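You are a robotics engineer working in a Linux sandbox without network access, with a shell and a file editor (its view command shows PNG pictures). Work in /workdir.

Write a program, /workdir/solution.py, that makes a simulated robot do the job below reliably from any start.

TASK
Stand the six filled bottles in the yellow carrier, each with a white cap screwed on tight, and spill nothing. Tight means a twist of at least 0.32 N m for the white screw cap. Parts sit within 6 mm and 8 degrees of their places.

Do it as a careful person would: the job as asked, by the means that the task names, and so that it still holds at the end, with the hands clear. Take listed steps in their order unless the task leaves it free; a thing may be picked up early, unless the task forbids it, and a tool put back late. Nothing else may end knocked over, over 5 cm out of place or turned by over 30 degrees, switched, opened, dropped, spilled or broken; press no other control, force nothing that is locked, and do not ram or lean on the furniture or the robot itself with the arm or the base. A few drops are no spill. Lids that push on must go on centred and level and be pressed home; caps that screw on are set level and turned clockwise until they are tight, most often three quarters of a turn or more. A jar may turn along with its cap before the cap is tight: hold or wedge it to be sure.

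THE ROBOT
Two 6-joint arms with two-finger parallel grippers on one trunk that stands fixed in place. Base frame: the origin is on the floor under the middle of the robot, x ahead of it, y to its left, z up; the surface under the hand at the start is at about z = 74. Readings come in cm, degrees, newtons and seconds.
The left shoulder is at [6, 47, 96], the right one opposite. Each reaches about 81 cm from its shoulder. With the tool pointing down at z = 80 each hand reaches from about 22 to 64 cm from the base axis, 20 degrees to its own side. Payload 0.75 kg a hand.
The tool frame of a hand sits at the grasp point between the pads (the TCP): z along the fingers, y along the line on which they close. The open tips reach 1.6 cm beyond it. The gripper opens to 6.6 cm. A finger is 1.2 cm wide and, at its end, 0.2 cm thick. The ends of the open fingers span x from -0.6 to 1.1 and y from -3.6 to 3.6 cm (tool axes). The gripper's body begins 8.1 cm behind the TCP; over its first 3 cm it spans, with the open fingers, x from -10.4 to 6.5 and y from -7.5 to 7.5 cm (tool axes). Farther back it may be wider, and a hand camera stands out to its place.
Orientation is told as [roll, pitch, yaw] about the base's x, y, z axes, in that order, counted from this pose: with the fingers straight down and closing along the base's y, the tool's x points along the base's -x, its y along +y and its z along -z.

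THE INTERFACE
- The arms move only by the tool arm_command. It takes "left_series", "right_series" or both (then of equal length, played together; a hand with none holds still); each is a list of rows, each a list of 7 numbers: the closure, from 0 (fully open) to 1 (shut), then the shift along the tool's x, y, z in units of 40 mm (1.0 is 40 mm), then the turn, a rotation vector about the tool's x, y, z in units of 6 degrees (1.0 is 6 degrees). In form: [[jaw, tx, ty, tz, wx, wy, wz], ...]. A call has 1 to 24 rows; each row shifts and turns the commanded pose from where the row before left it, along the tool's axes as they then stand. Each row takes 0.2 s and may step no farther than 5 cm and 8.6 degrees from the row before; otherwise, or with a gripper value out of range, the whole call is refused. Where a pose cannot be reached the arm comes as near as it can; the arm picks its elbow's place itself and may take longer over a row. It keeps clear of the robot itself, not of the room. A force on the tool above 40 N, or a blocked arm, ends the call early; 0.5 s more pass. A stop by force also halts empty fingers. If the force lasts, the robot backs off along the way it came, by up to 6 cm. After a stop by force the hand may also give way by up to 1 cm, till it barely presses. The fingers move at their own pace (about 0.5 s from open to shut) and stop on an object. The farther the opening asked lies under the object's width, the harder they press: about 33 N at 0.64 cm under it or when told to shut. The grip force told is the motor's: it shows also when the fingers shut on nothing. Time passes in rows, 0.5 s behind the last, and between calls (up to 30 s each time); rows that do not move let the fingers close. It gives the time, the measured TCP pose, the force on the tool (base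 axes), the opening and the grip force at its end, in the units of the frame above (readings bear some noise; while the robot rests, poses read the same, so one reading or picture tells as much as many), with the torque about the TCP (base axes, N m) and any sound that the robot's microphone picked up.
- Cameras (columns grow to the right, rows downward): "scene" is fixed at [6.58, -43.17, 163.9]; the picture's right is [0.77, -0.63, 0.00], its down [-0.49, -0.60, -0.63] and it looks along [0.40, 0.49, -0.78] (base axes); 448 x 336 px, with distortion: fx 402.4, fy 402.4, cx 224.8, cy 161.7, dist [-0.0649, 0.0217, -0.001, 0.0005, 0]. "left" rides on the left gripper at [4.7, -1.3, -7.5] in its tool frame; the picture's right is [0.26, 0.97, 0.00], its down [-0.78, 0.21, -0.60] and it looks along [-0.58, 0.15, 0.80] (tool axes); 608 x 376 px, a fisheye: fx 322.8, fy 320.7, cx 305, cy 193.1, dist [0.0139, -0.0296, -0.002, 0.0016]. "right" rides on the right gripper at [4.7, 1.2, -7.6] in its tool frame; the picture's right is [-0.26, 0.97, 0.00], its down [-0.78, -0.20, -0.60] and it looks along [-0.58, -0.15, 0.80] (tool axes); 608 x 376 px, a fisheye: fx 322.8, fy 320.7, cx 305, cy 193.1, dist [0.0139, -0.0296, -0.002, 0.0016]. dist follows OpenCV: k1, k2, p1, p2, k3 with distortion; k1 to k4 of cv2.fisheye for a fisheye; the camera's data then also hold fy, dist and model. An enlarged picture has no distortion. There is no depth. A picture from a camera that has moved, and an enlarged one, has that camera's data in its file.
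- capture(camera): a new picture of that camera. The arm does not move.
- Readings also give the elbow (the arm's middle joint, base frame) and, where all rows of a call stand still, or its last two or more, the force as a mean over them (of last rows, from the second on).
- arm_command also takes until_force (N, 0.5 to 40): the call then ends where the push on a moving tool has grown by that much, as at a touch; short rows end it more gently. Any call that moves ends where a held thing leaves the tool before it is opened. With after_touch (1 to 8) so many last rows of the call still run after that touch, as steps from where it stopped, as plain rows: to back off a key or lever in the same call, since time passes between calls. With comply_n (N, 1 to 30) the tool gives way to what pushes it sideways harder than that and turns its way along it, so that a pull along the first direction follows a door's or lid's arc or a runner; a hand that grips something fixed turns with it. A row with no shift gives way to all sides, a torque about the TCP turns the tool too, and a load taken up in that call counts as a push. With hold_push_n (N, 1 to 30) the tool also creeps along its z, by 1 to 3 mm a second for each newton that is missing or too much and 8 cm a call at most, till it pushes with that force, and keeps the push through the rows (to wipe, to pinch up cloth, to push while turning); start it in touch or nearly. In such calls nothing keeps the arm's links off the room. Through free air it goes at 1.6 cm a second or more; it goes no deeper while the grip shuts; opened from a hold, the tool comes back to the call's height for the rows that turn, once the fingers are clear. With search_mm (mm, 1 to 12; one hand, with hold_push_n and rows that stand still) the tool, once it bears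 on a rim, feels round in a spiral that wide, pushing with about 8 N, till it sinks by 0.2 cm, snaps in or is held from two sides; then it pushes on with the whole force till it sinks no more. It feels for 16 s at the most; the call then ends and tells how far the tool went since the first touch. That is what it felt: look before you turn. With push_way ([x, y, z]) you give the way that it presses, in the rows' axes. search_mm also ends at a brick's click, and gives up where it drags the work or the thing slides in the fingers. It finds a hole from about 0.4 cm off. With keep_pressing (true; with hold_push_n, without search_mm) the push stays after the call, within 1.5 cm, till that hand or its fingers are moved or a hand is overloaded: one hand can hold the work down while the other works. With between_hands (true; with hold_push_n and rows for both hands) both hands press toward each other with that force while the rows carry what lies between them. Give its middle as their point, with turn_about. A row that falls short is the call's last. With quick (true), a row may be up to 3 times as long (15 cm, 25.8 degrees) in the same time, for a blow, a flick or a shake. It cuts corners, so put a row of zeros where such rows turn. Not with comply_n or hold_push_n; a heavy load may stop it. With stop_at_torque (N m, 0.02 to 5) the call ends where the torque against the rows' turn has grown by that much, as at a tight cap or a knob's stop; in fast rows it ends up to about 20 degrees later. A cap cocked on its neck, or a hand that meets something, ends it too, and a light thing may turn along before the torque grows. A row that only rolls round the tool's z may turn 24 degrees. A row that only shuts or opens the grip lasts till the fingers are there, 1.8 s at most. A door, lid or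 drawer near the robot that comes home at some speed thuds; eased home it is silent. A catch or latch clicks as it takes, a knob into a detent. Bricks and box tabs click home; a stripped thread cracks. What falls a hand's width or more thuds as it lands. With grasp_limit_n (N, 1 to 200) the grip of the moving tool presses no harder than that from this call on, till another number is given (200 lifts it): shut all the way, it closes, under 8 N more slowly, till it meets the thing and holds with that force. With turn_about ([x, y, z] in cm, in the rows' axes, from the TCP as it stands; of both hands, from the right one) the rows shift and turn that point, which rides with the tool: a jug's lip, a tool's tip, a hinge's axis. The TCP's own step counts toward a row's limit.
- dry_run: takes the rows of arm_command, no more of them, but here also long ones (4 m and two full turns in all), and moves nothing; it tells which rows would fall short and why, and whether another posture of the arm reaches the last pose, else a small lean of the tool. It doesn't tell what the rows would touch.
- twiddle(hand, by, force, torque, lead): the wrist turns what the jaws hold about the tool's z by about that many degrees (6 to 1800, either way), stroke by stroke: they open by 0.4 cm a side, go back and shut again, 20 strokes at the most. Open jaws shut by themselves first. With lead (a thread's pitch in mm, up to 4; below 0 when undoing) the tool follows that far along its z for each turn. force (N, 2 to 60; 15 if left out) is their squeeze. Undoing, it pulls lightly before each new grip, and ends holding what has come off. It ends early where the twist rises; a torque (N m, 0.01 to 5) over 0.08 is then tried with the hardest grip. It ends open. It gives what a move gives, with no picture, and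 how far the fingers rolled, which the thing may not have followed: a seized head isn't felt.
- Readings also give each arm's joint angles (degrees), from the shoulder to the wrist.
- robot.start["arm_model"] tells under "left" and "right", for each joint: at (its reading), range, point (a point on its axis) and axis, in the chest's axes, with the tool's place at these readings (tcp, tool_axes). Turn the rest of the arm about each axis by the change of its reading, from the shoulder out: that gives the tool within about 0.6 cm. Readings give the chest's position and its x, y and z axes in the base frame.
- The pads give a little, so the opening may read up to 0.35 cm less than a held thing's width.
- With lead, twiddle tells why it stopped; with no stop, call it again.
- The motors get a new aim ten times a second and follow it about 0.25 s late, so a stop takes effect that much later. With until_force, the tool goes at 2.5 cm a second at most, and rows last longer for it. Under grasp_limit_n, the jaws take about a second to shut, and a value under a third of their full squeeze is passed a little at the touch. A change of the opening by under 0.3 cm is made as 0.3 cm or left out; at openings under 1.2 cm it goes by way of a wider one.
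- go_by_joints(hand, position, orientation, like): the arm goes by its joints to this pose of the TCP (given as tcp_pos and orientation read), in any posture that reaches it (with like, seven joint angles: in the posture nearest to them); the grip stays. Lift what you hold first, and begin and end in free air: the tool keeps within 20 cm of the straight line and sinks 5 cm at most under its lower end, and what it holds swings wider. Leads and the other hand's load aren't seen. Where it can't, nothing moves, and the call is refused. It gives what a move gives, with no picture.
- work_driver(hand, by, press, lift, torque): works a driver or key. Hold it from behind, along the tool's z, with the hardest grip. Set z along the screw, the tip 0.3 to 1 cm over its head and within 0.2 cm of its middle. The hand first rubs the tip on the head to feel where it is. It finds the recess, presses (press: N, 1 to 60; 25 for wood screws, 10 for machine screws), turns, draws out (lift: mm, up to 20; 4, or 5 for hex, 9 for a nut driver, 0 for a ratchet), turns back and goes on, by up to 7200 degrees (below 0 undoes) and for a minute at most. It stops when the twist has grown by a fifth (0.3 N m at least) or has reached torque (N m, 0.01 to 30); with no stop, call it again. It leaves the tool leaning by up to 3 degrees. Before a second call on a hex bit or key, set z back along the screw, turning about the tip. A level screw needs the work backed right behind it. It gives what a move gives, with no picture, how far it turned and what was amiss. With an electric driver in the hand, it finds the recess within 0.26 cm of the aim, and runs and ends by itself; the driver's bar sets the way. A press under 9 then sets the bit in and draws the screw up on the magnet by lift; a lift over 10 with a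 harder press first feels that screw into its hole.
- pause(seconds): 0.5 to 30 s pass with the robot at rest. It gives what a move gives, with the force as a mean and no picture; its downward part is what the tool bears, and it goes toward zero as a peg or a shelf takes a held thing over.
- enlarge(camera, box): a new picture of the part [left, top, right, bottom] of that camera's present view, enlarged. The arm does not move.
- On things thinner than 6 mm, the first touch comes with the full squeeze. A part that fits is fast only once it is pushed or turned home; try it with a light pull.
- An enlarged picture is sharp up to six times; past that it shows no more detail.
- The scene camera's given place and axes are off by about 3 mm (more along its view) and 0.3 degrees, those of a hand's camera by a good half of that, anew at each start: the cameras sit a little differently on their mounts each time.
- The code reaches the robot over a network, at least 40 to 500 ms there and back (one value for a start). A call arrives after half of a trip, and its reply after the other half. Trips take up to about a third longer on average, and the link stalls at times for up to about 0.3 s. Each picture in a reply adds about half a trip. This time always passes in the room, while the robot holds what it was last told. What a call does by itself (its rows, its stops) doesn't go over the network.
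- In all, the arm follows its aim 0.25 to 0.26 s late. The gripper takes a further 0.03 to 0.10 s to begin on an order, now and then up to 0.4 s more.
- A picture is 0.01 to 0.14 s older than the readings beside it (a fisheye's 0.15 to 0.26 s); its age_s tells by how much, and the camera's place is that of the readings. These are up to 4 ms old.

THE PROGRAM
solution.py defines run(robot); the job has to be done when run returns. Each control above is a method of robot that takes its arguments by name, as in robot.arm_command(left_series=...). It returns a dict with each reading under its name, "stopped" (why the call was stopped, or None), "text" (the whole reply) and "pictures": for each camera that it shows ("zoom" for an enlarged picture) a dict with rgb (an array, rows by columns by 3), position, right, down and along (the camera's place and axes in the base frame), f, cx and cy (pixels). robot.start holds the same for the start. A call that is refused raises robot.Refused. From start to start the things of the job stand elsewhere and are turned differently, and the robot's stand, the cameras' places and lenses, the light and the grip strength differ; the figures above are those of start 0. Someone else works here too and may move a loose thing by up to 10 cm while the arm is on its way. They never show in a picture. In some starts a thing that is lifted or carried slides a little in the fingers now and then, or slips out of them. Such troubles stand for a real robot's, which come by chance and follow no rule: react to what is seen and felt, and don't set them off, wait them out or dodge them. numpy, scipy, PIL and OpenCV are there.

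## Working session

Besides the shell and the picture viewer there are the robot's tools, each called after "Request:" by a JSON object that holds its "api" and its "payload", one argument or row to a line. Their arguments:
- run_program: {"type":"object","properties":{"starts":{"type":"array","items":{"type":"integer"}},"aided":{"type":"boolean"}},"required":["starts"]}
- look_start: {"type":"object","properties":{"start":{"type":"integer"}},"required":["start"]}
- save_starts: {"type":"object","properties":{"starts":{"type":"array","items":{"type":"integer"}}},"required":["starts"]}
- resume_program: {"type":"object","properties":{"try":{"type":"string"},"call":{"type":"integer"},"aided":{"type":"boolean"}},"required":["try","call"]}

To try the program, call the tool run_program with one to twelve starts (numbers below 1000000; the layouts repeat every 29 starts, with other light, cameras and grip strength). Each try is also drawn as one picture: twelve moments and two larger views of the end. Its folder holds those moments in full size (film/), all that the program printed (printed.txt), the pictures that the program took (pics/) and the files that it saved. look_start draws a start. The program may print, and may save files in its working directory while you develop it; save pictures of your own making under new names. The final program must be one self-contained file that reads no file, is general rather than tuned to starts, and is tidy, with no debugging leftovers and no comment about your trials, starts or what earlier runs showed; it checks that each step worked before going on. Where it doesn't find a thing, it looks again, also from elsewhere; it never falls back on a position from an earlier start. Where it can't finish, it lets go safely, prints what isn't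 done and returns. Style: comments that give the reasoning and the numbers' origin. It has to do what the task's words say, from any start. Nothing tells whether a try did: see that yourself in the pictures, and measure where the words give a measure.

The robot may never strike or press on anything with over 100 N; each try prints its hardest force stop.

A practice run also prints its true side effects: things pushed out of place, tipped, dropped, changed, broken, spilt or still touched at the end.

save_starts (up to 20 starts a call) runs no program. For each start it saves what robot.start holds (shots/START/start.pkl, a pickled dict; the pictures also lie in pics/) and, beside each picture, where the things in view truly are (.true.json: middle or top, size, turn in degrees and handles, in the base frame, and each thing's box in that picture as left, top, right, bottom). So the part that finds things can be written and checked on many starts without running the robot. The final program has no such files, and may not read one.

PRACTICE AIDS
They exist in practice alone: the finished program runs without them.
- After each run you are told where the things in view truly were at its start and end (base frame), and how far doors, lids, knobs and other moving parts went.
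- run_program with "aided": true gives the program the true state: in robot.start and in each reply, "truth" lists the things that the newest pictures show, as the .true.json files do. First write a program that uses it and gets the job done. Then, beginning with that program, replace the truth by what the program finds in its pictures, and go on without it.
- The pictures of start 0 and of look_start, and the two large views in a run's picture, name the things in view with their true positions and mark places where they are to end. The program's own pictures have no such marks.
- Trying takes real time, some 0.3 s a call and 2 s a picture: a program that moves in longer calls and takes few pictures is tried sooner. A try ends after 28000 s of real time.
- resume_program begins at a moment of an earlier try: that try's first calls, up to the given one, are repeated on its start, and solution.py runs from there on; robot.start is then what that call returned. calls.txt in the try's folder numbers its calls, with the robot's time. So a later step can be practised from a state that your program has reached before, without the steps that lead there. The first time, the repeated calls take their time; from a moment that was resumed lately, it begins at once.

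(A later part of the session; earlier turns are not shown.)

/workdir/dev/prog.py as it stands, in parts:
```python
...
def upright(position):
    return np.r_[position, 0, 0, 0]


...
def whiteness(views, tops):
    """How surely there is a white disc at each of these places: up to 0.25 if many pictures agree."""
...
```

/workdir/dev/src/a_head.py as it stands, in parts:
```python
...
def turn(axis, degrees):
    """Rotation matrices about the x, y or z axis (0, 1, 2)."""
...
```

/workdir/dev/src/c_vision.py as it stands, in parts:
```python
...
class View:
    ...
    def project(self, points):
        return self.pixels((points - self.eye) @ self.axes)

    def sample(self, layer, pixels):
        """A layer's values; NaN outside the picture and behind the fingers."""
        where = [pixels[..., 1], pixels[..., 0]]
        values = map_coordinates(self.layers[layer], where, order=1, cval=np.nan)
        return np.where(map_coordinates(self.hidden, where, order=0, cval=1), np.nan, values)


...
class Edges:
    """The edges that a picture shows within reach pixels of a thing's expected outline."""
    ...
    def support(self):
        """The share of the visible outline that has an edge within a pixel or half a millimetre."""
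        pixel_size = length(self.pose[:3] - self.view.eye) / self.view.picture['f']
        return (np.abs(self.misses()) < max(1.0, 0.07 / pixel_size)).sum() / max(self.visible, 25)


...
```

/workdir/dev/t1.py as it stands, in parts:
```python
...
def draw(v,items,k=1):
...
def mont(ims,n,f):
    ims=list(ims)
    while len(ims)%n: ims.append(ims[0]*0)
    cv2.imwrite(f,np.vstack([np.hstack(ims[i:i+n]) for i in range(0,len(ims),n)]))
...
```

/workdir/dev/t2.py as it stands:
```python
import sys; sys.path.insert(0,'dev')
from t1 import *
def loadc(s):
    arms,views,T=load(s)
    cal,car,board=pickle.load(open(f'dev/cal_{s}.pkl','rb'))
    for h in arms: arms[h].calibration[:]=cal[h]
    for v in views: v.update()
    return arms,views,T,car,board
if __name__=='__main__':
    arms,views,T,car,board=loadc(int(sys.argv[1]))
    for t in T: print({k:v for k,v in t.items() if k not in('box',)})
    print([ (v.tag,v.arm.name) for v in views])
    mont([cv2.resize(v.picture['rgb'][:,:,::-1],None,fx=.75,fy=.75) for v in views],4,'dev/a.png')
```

```bash
cd /workdir; cat > dev/t5.py <<'E'
import sys; sys.path.insert(0,'dev')
from t2 import *
s=7
arms,views,T,car,board=loadc(s)
tc=[x for x in T if x['name']=='bottle carrier'][0]['centre']
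g=lambda p: car[:2]+turn(2,car[5])[:2,:2]@(np.array(p[:2])-tc[:2])
views=[views[i] for i in (3,7,8,9,13,17,18,19)]
tr=np.array([np.r_[g(t['centre']),t['foot_top_z'][1]] for t in T if t['name']=='white screw cap'])
print(tr,whiteness(views,tr))
for p in tr: print([round(Edges(v,CAP,upright(p),2.5).support(),2) for v in views])
mont([draw(v,[(CAP,upright(p)) for p in tr]) for v in views],3,'dev/a.png')
E
python dev/t5.py; cat dev/mont.py; cat dev/x6.py | head -120
```

```text
[[ 28.34  15.29  76.3 ]
 [ 35.73  22.7   76.3 ]
 [ 27.89 -19.11  76.3 ]
 [ 53.69 -20.18  76.3 ]
 [ 33.48 -12.7   76.3 ]
 [ 26.49 -25.11  76.3 ]] [0.18 0.19 0.2  0.   0.18 0.19]
[np.float64(0.85), np.float64(0.0), np.float64(0.12), np.float64(0.0), np.float64(0.0), np.float64(0.96), np.float64(0.72), np.float64(0.85)]
[np.float64(0.32), np.float64(0.48), np.float64(0.48), np.float64(0.0), np.float64(0.87), np.float64(0.96), np.float64(0.92), np.float64(0.96)]
[np.float64(0.48), np.float64(0.88), np.float64(0.68), np.float64(0.89), np.float64(1.0), np.float64(0.76), np.float64(0.48), np.float64(0.0)]
[np.float64(0.0), np.float64(0.0), np.float64(0.36), np.float64(0.0), np.float64(0.28), np.float64(0.0), np.float64(0.04), np.float64(0.16)]
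[np.float64(1.0), np.float64(0.8), np.float64(0.56), np.float64(0.48), np.float64(0.32), np.float64(0.6), np.float64(0.52), np.float64(0.0)]
[np.float64(0.08), np.float64(0.76), np.float64(0.72), np.float64(0.88), np.float64(0.72), np.float64(0.72), np.float64(0.44), np.float64(0.0)]
import pickle,glob,cv2,numpy as np,os,json
ss=sorted(int(os.path.basename(p)) for p in glob.glob('shots/*'))
for k in range(0,len(ss),12):
    ims=[]
    for s in ss[k:k+12]:
        d=pickle.load(open(f'shots/{s}/start.pkl','rb'))
        im=d['pictures']['scene']['rgb'][:,:,::-1].copy()
        cv2.putText(im,str(s),(5,20),0,0.7,(0,255,255),2)
        ims.append(im)
    while len(ims)<12: ims.append(ims[0]*0)
    cv2.imwrite(f'dev/m{k//12}.png',np.vstack([np.hstack(ims[i:i+4]) for i in (0,4,8)]))
for s in ss:
    d=pickle.load(open(f'shots/{s}/start.pkl','rb'))
    T={}
    for c in ('scene','left','right'):
        for t in json.load(open(f'shots/{s}/pics/000_{c}.true.json'))['things']:
            T[(t['name'],tuple(t['centre']))]=t
    print('==',s,'L',d['left_tcp_pos'],'R',d['right_tcp_pos'],'chest',d['chest position'],'cam',d['pictures']['scene']['position'])
    print(' B',[(k[1][0],k[1][1],t['foot_top_z'][0]) for k,t in T.items() if k[0]=='filled bottle'], set(tuple(t['size']) for k,t in T.items() if k[0]=='filled bottle'))
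    print(' C',[(k[1][0],k[1][1],t['foot_top_z'][0])+((t['tilt'],) if t['tilt'] else ()) for k,t in T.items() if k[0]=='white screw cap'], set(tuple(t['size']) for k,t in T.items() if k[0]=='white screw cap'))
    print(' O',[(k[0],k[1],t.get('size'),t.get('yaw')) for k,t in T.items() if k[0] in('bottle carrier','grey work board')], [k[0] for k in T if k[0] not in ('filled bottle','white screw cap','bottle carrier','grey work board')])
LOG=[]
def say(r):
    ls=r['text'].split('\n')
    print('  TEXT',[l for l in ls if not l.startswith(('left_','right_','chest','left j','right j'))],'stopped',r['stopped'])
def shot(robot,A,tag,box=None):
    A.play([A.u]*2)
    r=robot.capture(camera=A.name) if box is None else robot.enlarge(camera=A.name,box=box)
    LOG.append((tag,A.name,{k:v for k,v in A.r.items() if k!='pictures'},list(r['pictures'].values())[0],r.get('truth')))
    pickle.dump(LOG,open('log.pkl','wb'))
def run(robot):
    S=19; m=np.array([30.5,12.2,98.1])
    L,R=Arm(robot,'left',CAL[S,'left']),Arm(robot,'right',CAL[S,'right'])
    L.lost(); R.lost(); R.jaw=1
    L.line(L.pose()[0]+[0,0,10]); L.sync(L.u)
    R.grip(0); p,Rr=R.pose(); R.line(p-Rr[:,2]*9); R.sync(R.u); shot(robot,R,'side'); shot(robot,R,'sidez',[260,130,420,290])
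    R.line(R.pose()[0]+[0,-5,20]); R.qline([20,-10,80,0,100,20])
    b=np.array([43.8,25.1,75]); Rg=tool_axes(-10,37); g=b+[0,0,22.5]
    L.qline(L.solve(g-Rg[:,2]*12+[0,0,8],Rg)); L.line(g-[12,-2,1],Rg); shot(robot,L,'far'); shot(robot,L,'farz',[200,60,400,260])
    L.line(g-Rg[:,2]*6,Rg); L.settle(n=2,verbose=False); shot(robot,L,'pre'); L.grip(.25)
    for h in (23.2,22.5,21.8,21.2):
        L.line(b+[0,0,h]-Rg[:,2]*.6,Rg,keep=True,step=1); L.settle(n=3,verbose=False); L.grip(1,grasp_limit_n=17); L.rep('neck %.1f'%h); shot(robot,L,'neck%.1f'%h); L.grip(.25)
    g=b+[0,0,22.3]-Rg[:,2]*.6
    L.line(g,Rg,keep=True,step=1); L.settle(n=3,verbose=False); L.grip(1); L.rep('neck'); truth(robot,'filled bottle',g-[0,0,11])
    L.line(g+[0,0,3.5],keep=True,step=.7,hold=2); L.rep('lift'); truth(robot,'filled bottle',g-[0,0,8]); shot(robot,L,'lifted')
    L.settle(n=2,verbose=False); L.rep('lift'); truth(robot,'filled bottle',g-[0,0,8])
    Rs=tool_axes(-15,37); s=np.array([34,26,75.])+[0,0,22.3]-Rs[:,2]*.6
    L.line(s+[0,0,3.5],Rs,keep=True,step=1.2,hold=2); L.rep('over'); truth(robot,'filled bottle',s-[0,0,8])
    L.line(s+[0,0,-2],Rs,keep=True,step=.4,until_force=5); L.rep('down'); say(L.r); truth(robot,'filled bottle',s-[0,0,11])
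    L.grip(.25); L.rep('open'); truth(robot,'filled bottle',s-[0,0,11])
    L.line(s-Rs[:,2]*8+[0,0,4],Rs); L.sync(L.u)
    Rg=tool_axes(-45,40); t=truth(robot,'white screw cap',m); g=np.array(t['centre'])-Rg[:,2]*.6
    L.qline(L.solve(g-Rg[:,2]*6+[0,0,6],tool_axes(-35,40))); Rg=tool_axes(-35,40); g=np.array(t['centre'])-Rg[:,2]*.6
    L.line(g-Rg[:,2]*6,Rg); L.settle(n=2,verbose=False); shot(robot,L,'precap')
    L.line(g,keep=True,step=1); L.settle(n=3,verbose=False); L.grip(1,grasp_limit_n=200); L.rep('cap'); shot(robot,L,'cap'); truth(robot,'filled bottle',g-[0,0,11])
    L.line(g+[0,0,11.5],keep=True,step=1,hold=2); L.rep('lift'); truth(robot,'filled bottle',g); 
    Rs=tool_axes(-20,40); s=np.array([53.25,8.3,98.3])-Rs[:,2]*.6
    L.line(s+[-8,0,11.5],Rs,keep=True,step=1.2); L.line(s+[0,0,11],Rs,keep=True,step=1.,hold=2); L.rep('over'); truth(robot,'filled bottle',s)
    L.settle(n=3,verbose=False); L.rep('over'); truth(robot,'filled bottle',s); shot(robot,L,'over')
    R.qline(R.solve([33,-14,104],tool_axes(50,85))); shot(robot,R,'watch')
    for h in (8,4,-2):
        ok=L.line(s+[0,0,h],Rs,keep=True,step=.5,until_force=6); L.rep('down %d'%h); say(L.r); truth(robot,'filled bottle',s-[0,0,11-h])
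        if not ok: break
    L.grip(.25); L.rep('open'); truth(robot,'filled bottle',s-[0,0,11])
    L.line(s-Rs[:,2]*6+[0,0,3],Rs); shot(robot,R,'watch2')
```

View /workdir/dev/a.png

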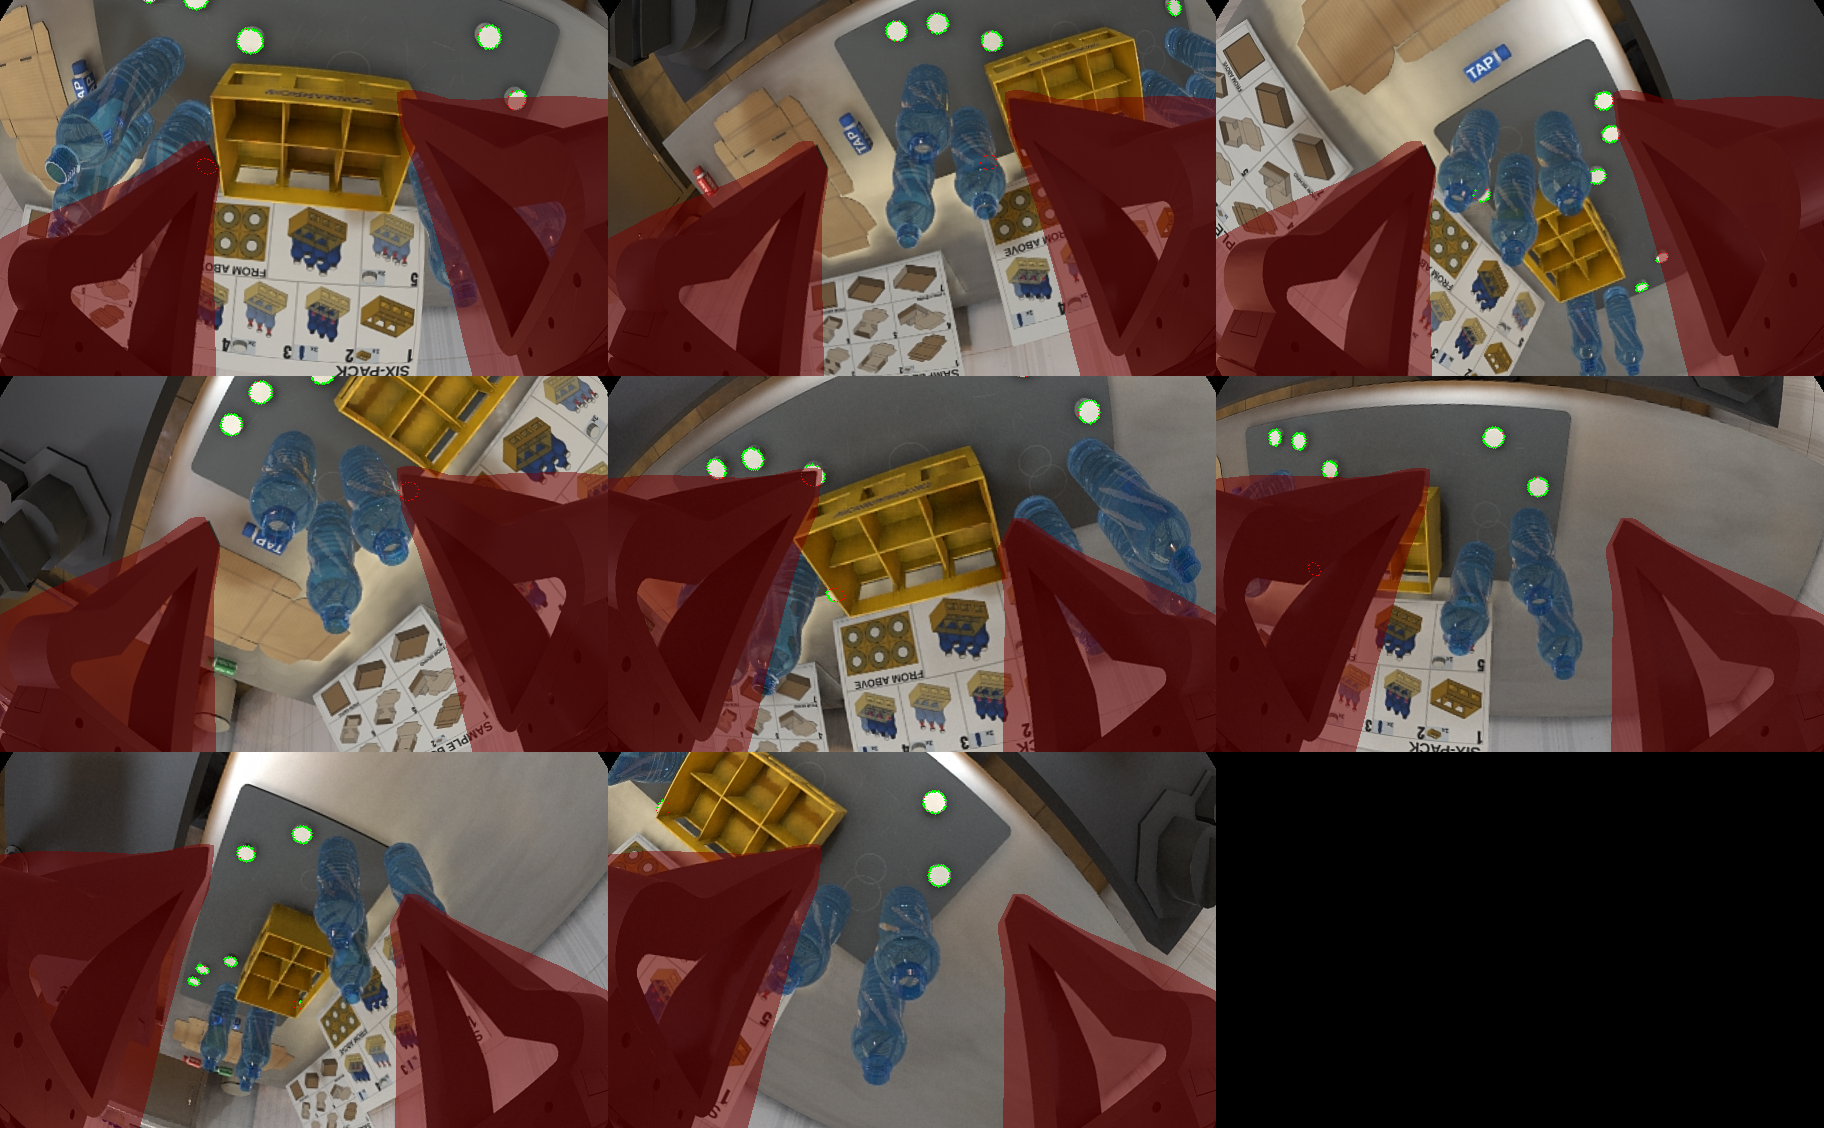

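```bash
cd /workdir; cat > dev/t6.py <<'E'
import sys; sys.path.insert(0,'dev')
from t2 import *
ims=[]
for s in (1,2,3,7,8,22):
    arms,views,T,car,board=loadc(s)
    xs=np.arange(15,95,.2); ys=np.arange(75,-85,-.2)
    P=np.stack(np.meshgrid(xs[::-1],ys,indexing='ij'),-1); P=np.concatenate([P,np.full(P.shape[:2]+(1,),74.)],-1)
    acc=[]
    for v in views:
        u=v.project(P).astype(np.float32); im=cv2.remap(v.picture['rgb'][:,:,::-1].astype(np.float32),u[...,0],u[...,1],1)
        im[np.isnan(v.sample('white',u))]=np.nan; acc.append(im)
    im=np.nan_to_num(np.nanmedian(acc,0)).astype(np.uint8)
    for x in range(20,95,10): cv2.putText(im,str(x),(0,int((94.8-x)/.2)),0,.4,(0,0,255)); im[int((94.8-x)/.2),::4]=(0,0,255)
    for y in range(-80,75,10): im[::4,int((75-y)/.2)]=(0,0,255); cv2.putText(im,str(y),(int((75-y)/.2),395),0,.4,(0,0,255))
    cv2.putText(im,f'{s} {board[:2]}',(30,15),0,.5,(0,255,255)); ims.append(im)
mont(ims,2,'dev/a.png')
E
python dev/t6.py 2>/dev/null; python dev/mont.py | grep -v '^ O' | cut -c1-260 | head -90
```

```text
== 0 L [30.82, 17.27, 108.69] R [33.14, -11.96, 98.23] chest [-0.01, -0.02, 96.01] cam [  6.58 -43.17 163.9 ]
 B [(54.6, 18.5, 75.0), (54.1, 38.6, 74.0), (45.3, 17.9, 75.0), (50.4, -15.6, 75.0), (56.2, -25.5, 75.0), (37.8, -16.2, 75.0)] {(6.5, 6.2, 23.4)}
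 C [(29.5, 1.1, 75.0), (37.4, 13.5, 75.0), (36.5, 5.4, 75.0), (31.3, 5.8, 75.0), (38.1, -23.6, 75.0), (32.5, -4.3, 75.0)] {(3.2, 3.1, 1.4)}
== 1 L [36.69, 19.75, 100.59] R [34.06, -9.22, 103.61] chest [-0.0, 0.01, 95.99] cam [ 16.7  -63.91 150.03]
 B [(61.9, 15.5, 75.0), (57.6, 33.5, 74.0), (49.6, 16.0, 75.0), (59.6, -21.5, 75.0), (56.6, -31.0, 75.0), (46.2, -25.0, 75.0)] {(6.5, 6.2, 23.4)}
 C [(34.4, 12.4, 75.0), (43.8, 7.3, 75.0), (34.7, 3.3, 75.0), (36.3, 18.4, 75.0), (36.5, -3.7, 75.0), (43.1, -13.5, 75.0)] {(3.2, 3.1, 1.4)}
== 2 L [32.19, 14.64, 103.87] R [29.95, -18.75, 109.43] chest [-0.01, 0.0, 96.0] cam [ -5.09  48.99 189.92]
 B [(54.6, 8.5, 75.0), (59.2, 21.3, 75.0), (43.0, 15.0, 75.0), (57.2, -26.6, 75.0), (51.6, -36.0, 75.0), (36.1, -35.9, 75.0)] {(6.5, 6.2, 23.4)}
 C [(32.3, 10.3, 75.0), (38.8, 0.9, 75.0), (29.9, -27.7, 75.0), (30.7, 1.9, 75.0), (47.2, -27.7, 75.0), (38.8, -9.0, 75.0)] {(3.2, 3.1, 1.4)}
== 3 L [30.14, 18.51, 109.48] R [33.6, -10.61, 98.23] chest [-0.0, -0.02, 95.99] cam [ 18.97  65.75 145.23]
 B [(51.5, 18.7, 75.0), (54.9, 29.1, 75.0), (32.6, 1.2, 75.0), (54.6, -16.5, 75.0), (51.6, -26.0, 75.0), (44.6, -19.0, 75.0)] {(6.5, 6.2, 23.4)}
 C [(30.9, 17.7, 75.0), (30.0, 26.8, 75.0), (30.4, -23.4, 75.0), (32.4, 10.6, 75.0), (29.3, -17.8, 75.0), (34.1, -11.9, 75.0)] {(3.2, 3.1, 1.4)}
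== 4 L [28.41, 4.77, 105.7] R [38.1, -25.78, 104.37] chest [0.01, -0.01, 95.99] cam [ 30.29 -79.67 143.66]
 B [(59.6, 3.5, 75.0), (59.3, 12.5, 75.0), (45.3, 4.9, 75.0), (52.8, -32.1, 75.0), (56.6, -41.0, 75.0), (43.5, -40.5, 75.0)] {(6.5, 6.2, 23.4)}
 C [(42.7, -4.8, 75.0), (35.8, -3.5, 75.0), (36.2, 12.7, 75.0), (41.1, -26.8, 75.0), (34.5, -34.3, 75.0), (43.0, -33.1, 75.0)] {(3.2, 3.1, 1.4)}
== 5 L [34.7, 5.97, 98.11] R [32.65, -26.1, 107.28] chest [0.02, 0.0, 96.0] cam [  16.15 -134.72  196.54]
 B [(56.3, 6.7, 75.0), (54.1, 26.9, 74.0), (46.7, 3.2, 75.0), (54.6, -31.5, 75.0), (34.3, -39.4, 75.0), (45.6, -35.1, 75.0)] {(6.5, 6.2, 23.4)}
 C [(36.1, 8.6, 75.0), (33.8, -9.5, 75.0), (44.8, 11.7, 75.0), (29.9, -29.6, 75.0), (56.1, -40.3, 75.0), (35.3, -20.9, 75.0)] {(3.2, 3.1, 1.4)}
== 6 L [33.37, 11.4, 103.19] R [33.71, -24.69, 109.78] chest [0.01, 0.0, 95.99] cam [ 12.32 -81.55 143.05]
 B [(63.0, 14.9, 74.0), (51.6, 13.0, 75.0), (35.5, 12.4, 75.0), (50.5, -31.1, 75.0), (48.1, -40.6, 75.0), (34.8, -38.2, 75.0)] {(6.5, 6.2, 23.4)}
 C [(42.3, 0.6, 75.0), (30.4, -17.8, 75.0), (31.2, -3.4, 75.0), (29.8, -10.9, 75.0), (37.6, -24.2, 75.0), (38.7, -11.2, 75.0)] {(3.2, 3.1, 1.4)}
== 7 L [26.58, 11.29, 107.35] R [35.76, -21.45, 102.18] chest [0.0, 0.0, 96.01] cam [ 19.6   -9.78 175.11]
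 B [(49.6, 13.5, 75.0), (53.3, 26.6, 75.0), (42.9, 22.2, 75.0), (45.7, -21.0, 75.0), (46.6, -31.0, 75.0), (36.3, -24.4, 75.0)] {(6.5, 6.2, 23.4)}
 C [(28.6, 15.5, 75.0), (36.0, 22.9, 75.0), (28.1, -18.9, 75.0), (53.9, -20.0, 75.0), (33.7, -12.5, 75.0), (26.7, -24.9, 75.0)] {(3.2, 3.1, 1.4)}
== 8 L [34.49, 23.58, 108.85] R [28.1, -6.43, 106.76] chest [0.01, -0.0, 95.98] cam [ 23.36  72.82 147.34]
 B [(54.6, 18.5, 75.0), (56.4, 38.7, 74.0), (43.1, 17.5, 75.0), (54.6, -16.5, 75.0), (54.8, -24.8, 75.0), (43.7, -21.5, 75.0)] {(6.5, 6.2, 23.4)}
 C [(37.9, 26.5, 75.0), (35.2, 18.1, 75.0), (44.8, 26.5, 75.0), (38.8, -3.7, 75.0), (30.2, -3.3, 75.0), (33.4, -19.2, 75.0)] {(3.2, 3.1, 1.4)}
== 9 L [28.03, 6.7, 104.78] R [29.58, -19.4, 108.95] chest [-0.01, 0.01, 95.99] cam [ 30.2  -75.49 147.13]
 B [(53.6, 8.7, 75.0), (55.7, 26.0, 74.0), (42.2, 12.9, 75.0), (47.1, -40.5, 75.0), (35.0, -39.8, 75.0), (46.2, -31.0, 75.0)] {(6.5, 6.2, 23.4)}
 C [(31.8, 10.8, 75.0), (39.1, -7.4, 75.0), (31.1, -7.8, 75.0), (39.1, 1.4, 75.0), (29.4, -17.4, 75.0), (30.4, -29.0, 75.0)] {(3.2, 3.1, 1.4)}
== 10 L [32.53, 13.67, 102.67] R [32.18, -14.46, 101.73] chest [-0.01, 0.01, 95.98] cam [ 11.62 -89.66 177.72]
 B [(59.6, 8.5, 75.0), (58.4, 20.4, 75.0), (48.6, 16.4, 75.0), (60.7, -24.8, 75.0), (59.4, -35.4, 75.0), (46.8, -34.7, 75.0)] {(6.5, 6.2, 23.4)}
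 C [(35.2, 15.7, 75.0), (39.9, 13.0, 75.0), (53.8, -24.9, 75.0), (36.3, -15.2, 75.0), (40.7, 1.3, 75.0), (45.3, -26.5, 75.0)] {(3.2, 3.1, 1.4)}
== 11 L [31.55, 16.0, 109.71] R [33.06, -12.36, 103.06] chest [0.0, 0.01, 96.0] cam [ 13.64 -41.32 161.99]
 B [(54.6, 18.5, 75.0), (53.2, 39.1, 74.0), (44.6, 21.0, 75.0), (54.6, -16.5, 75.0), (51.6, -26.0, 75.0), (46.3, -15.4, 75.0)] {(6.5, 6.2, 23.4)}
 C [(30.7, 15.0, 75.0), (35.6, 3.6, 75.0), (36.5, 21.8, 75.0), (32.2, -2.5, 75.0), (38.7, -9.5, 75.0), (34.2, -19.0, 75.0)] {(3.2, 3.1, 1.4)}
== 12 L [30.8, 17.4, 109.18] R [32.91, -12.42, 98.21] chest [-0.01, -0.0, 96.0] cam [ 21.2    4.42 178.75]
 B [(54.6, 18.5, 75.0), (52.3, 39.1, 74.0), (34.1, 11.4, 75.0), (54.6, -16.5, 75.0), (51.6, -26.0, 75.0), (43.5, -15.8, 75.0)] {(6.5, 6.2, 23.4)}
 C [(35.4, 21.5, 75.0), (34.1, 27.0, 75.0), (30.0, -9.0, 75.0), (33.6, -2.8, 75.0), (34.3, -21.0, 75.0), (38.9, -7.2, 75.0)] {(3.2, 3.1, 1.4)}
== 13 L [32.94, 12.71, 104.7] R [36.88, -19.49, 102.06] chest [-0.0, 0.02, 96.0] cam [  8.65 -34.38 162.25]
 B [(54.6, 18.5, 75.0), (54.1, 38.6, 74.0), (32.3, 27.9, 75.0), (54.6, -16.5, 75.0), (51.6, -26.0, 75.0), (44.6, -19.0, 75.0)] {(6.5, 6.2, 23.4)}
 C [(37.1, 18.7, 75.0), (42.7, 24.4, 75.0), (38.7, -2.4, 75.0), (35.7, -17.7, 75.0), (33.2, 12.8, 75.0), (33.4, -22.3, 75.0)] {(3.2, 3.1, 1.4)}
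== 14 L [31.7, 15.51, 103.41] R [32.98, -12.58, 103.79] chest [-0.01, 0.01, 96.01] cam [  4.74 -11.31 210.02]
 B [(54.6, 8.5, 75.0), (53.0, 21.1, 75.0), (42.1, 15.4, 75.0), (54.6, -26.5, 75.0), (56.4, -35.4, 75.0), (36.5, -34.3, 75.0)] {(6.5, 6.2, 23.4)}
 C [(32.3, 17.1, 75.0), (37.2, -15.3, 75.0), (30.4, -13.4, 75.0), (42.2, 6.9, 75.0), (45.6, -31.1, 75.0), (30.7, -26.2, 75.0)] {(3.2, 3.1, 1.4)}
== 15 L [31.31, 16.41, 108.5] R [28.25, -5.73, 104.36] chest [-0.0, 0.01, 96.0] cam [-22.45 -50.08 114.42]
 B [(55.3, 21.6, 75.0), (54.3, 31.0, 75.0), (33.7, 13.4, 75.0), (54.6, -16.5, 75.0), (51.6, -26.0, 75.0), (44.6, -19.0, 75.0)] {(6.5, 6.2, 23.4)}
 C [(35.1, 24.8, 75.0), (30.6, -8.1, 75.0), (37.2, -13.3, 75.0), (37.8, -1.9, 75.0), (35.7, -25.2, 75.0), (30.0, -23.1, 75.0)] {(3.2, 3.1, 1.4)}
== 16 L [34.8, 5.54, 102.32] R [36.61, -30.57, 101.44] chest [-0.0, 0.0, 96.01] cam [ -2.8  -89.63 224.7 ]
 B [(54.2, 11.5, 75.0), (55.1, 28.1, 74.0), (40.7, 15.2, 75.0), (56.7, -27.0, 75.0), (51.6, -36.0, 75.0), (42.1, -35.1, 75.0)] {(6.5, 6.2, 23.4)}
 C [(32.4, -20.5, 75.0), (44.0, 6.0, 75.0), (43.5, -26.8, 75.0), (30.0, -6.4, 75.0), (32.5, -33.0, 75.0), (30.9, -0.7, 75.0)] {(3.2, 3.1, 1.4)}
== 18 L [31.55, 15.88, 102.92] R [30.42, -17.95, 107.0] chest [-0.01, -0.0, 96.01] cam [ 20.12  72.04 146.73]
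 B [(54.6, 18.5, 75.0), (52.8, 35.8, 74.0), (43.8, 25.2, 75.0), (55.6, -16.0, 75.0), (55.0, -25.8, 75.0), (45.2, -17.2, 75.0)] {(6.5, 6.2, 23.4)}
 C [(38.8, 10.2, 75.0), (29.2, 5.2, 75.0), (30.0, 27.3, 75.0), (30.4, -21.0, 75.0), (38.7, 1.7, 75.0), (33.6, -3.0, 75.0)] {(3.2, 3.1, 1.4)}
== 19 L [31.66, 15.58, 104.36] R [32.39, -13.8, 102.02] chest [-0.0, -0.02, 96.0] cam [ 12.86 -18.4  177.34]
 B [(54.6, 18.5, 75.0), (58.5, 38.6, 74.0), (43.8, 25.1, 75.0), (56.2, -17.7, 75.0), (51.6, -26.0, 75.0), (42.6, -18.6, 75.0)] {(6.5, 6.2, 23.4)}
 C [(47.5, 18.3, 75.0), (37.1, 14.6, 75.0), (32.1, 25.6, 75.0), (36.0, -0.5, 75.0), (35.1, -20.2, 75.0)] {(3.2, 3.1, 1.4)}
== 20 L [36.91, 19.49, 100.6] R [32.42, -14.01, 106.06] chest [0.0, -0.0, 95.99] cam [-12.78 -83.22 215.28]
 B [(59.0, 16.5, 75.0), (56.6, 28.0, 75.0), (46.3, 23.2, 75.0), (61.1, -16.9, 75.0), (56.6, -26.0, 75.0), (40.6, -15.7, 75.0)] {(6.5, 6.2, 23.4)}
 C [(39.5, 24.8, 75.0), (42.9, 15.2, 75.0), (34.9, -5.1, 75.0), (41.8, -3.8, 75.0), (45.9, -26.0, 75.0), (39.4, -24.8, 75.0)] {(3.2, 3.1, 1.4)}
== 21 L [33.58, 10.83, 104.11] R [34.91, -22.86, 100.69] chest [0.01, -0.01, 96.0] cam [-52.25  72.28 210.78]
 B [(56.6, 15.5, 75.0), (51.4, 26.1, 75.0), (39.3, 20.5, 75.0), (54.6, -21.5, 75.0), (51.6, -31.0, 75.0), (44.6, -24.0, 75.0)] {(6.5, 6.2, 23.4)}
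 C [(32.9, -11.5, 75.0), (30.7, 22.2, 75.0), (36.8, -18.6, 75.0), (30.9, -1.1, 75.0), (31.0, -26.6, 75.0)] {(3.2, 3.1, 1.4)}
== 22 L [31.34, 16.38, 103.85] R [32.61, -13.4, 101.2] chest [0.02, -0.02, 96.0] cam [-19.89  79.05 224.61]
 B [(54.6, 18.5, 75.0), (53.3, 38.0, 74.0), (43.7, 27.3, 75.0), (54.6, -16.5, 75.0), (51.6, -26.0, 75.0), (46.0, -17.0, 75.0)] {(6.5, 6.2, 23.4)}
 C [(35.9, 27.1, 75.0), (33.2, 9.2, 75.0), (29.8, 1.7, 75.0), (36.6, -14.6, 75.0), (31.8, -11.5, 75.0), (38.7, -7.6, 75.0)] {(3.2, 3.1, 1.4)}
== 23 L [28.26, 5.76, 105.6] R [25.9, -12.78, 107.83] chest [-0.0, 0.01, 96.02] cam [ 13.15 -65.48 149.22]
 B [(52.4, 8.9, 75.0), (57.5, 28.6, 74.0), (34.7, 16.0, 75.0), (54.6, -26.5, 75.0), (48.0, -35.8, 75.0), (45.8, -25.6, 75.0)] {(6.5, 6.2, 23.4)}
 C [(32.2, 0.2, 75.0), (38.2, -0.9, 75.0), (44.3, 9.1, 75.0), (31.3, -6.5, 75.0), (31.8, -32.2, 75.0), (37.1, -12.5, 75.0)] {(3.2, 3.1, 1.4)}
== 24 L [26.29, 12.04, 109.2] R [31.9, -15.04, 101.9] chest [0.01, 0.0, 96.0] cam [ 26.54  30.83 171.2 ]
 B [(57.0, 18.0, 75.0), (59.2, 27.8, 75.0), (35.1, 18.5, 75.0), (54.6, -16.5, 75.0), (55.5, -25.3, 75.0), (40.3, -21.8, 75.0)] {(6.5, 6.2, 23.4)}
 C [(36.8, 27.3, 75.0), (45.7, 21.1, 75.0), (35.9, 1.9, 75.0), (33.1, -21.7, 75.0), (30.2, -9.6, 75.0), (37.1, -11.6, 75.0)] {(3.2, 3.1, 1.4)}
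== 25 L [33.64, 10.68, 104.66] R [26.43, -11.53, 106.65] chest [-0.0, -0.01, 96.01] cam [ 21.43 -56.07 152.27]
 B [(59.6, 13.5, 75.0), (58.8, 25.7, 75.0), (49.0, 14.0, 75.0), (59.6, -21.5, 75.0), (56.6, -31.0, 75.0), (49.6, -24.0, 75.0)] {(6.5, 6.2, 23.4)}
 C [(41.3, -0.6, 75.0), (35.3, -4.9, 75.0), (35.0, 6.5, 75.0), (40.2, 12.6, 75.0), (36.2, -26.4, 75.0), (43.9, -31.0, 75.0)] {(3.2, 3.1, 1.4)}
== 26 L [32.94, 12.77, 104.95] R [32.84, -12.68, 98.24] chest [-0.0, 0.0, 96.0] cam [   1.14 -107.8   151.6 ]
 B [(53.7, 7.2, 75.0), (52.5, 21.7, 75.0), (44.6, 11.0, 75.0), (54.6, -26.5, 75.0), (59.1, -35.3, 75.0), (43.1, -29.7, 75.0)] {(6.5, 6.2, 23.4)}
 C [(34.5, 14.3, 75.0), (30.6, -25.2, 75.0), (30.4, -13.8, 75.0), (38.3, 3.0, 75.0), (34.9, -33.7, 75.0), (31.8, -5.2, 75.0)] {(3.2, 3.1, 1.4)}
== 27 L [35.13, 22.65, 107.38] R [33.84, -9.79, 102.11] chest [-0.01, 0.0, 96.01] cam [ 13.43  -5.79 174.7 ]
 B [(52.9, 18.0, 75.0), (53.6, 28.4, 75.0), (32.1, 10.6, 75.0), (51.7, -15.5, 75.0), (51.6, -26.0, 75.0), (41.3, -17.8, 75.0)] {(6.5, 6.2, 23.4)}
 C [(37.1, 18.5, 75.0), (36.0, 26.2, 75.0), (44.7, 21.8, 75.0), (30.1, -5.2, 75.0), (44.4, 16.2, 75.0), (32.6, -24.6, 75.0)] {(3.2, 3.1, 1.4)}
== 28 L [31.44, 16.26, 104.27] R [33.47, -10.98, 104.54] chest [-0.0, 0.01, 96.0] cam [ -3.45 -25.76 203.75]
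 B [(54.6, 18.5, 75.0), (57.7, 27.5, 75.0), (36.2, -1.6, 75.0), (54.6, -16.5, 75.0), (51.6, -26.0, 75.0), (43.3, -23.5, 75.0)] {(6.5, 6.2, 23.4)}
 C [(30.9, 5.7, 75.0), (39.2, 25.9, 75.0), (32.3, 23.3, 75.0), (35.5, -8.6, 75.0), (32.1, -24.8, 75.0), (34.1, -13.8, 75.0)] {(3.2, 3.1, 1.4)}
```

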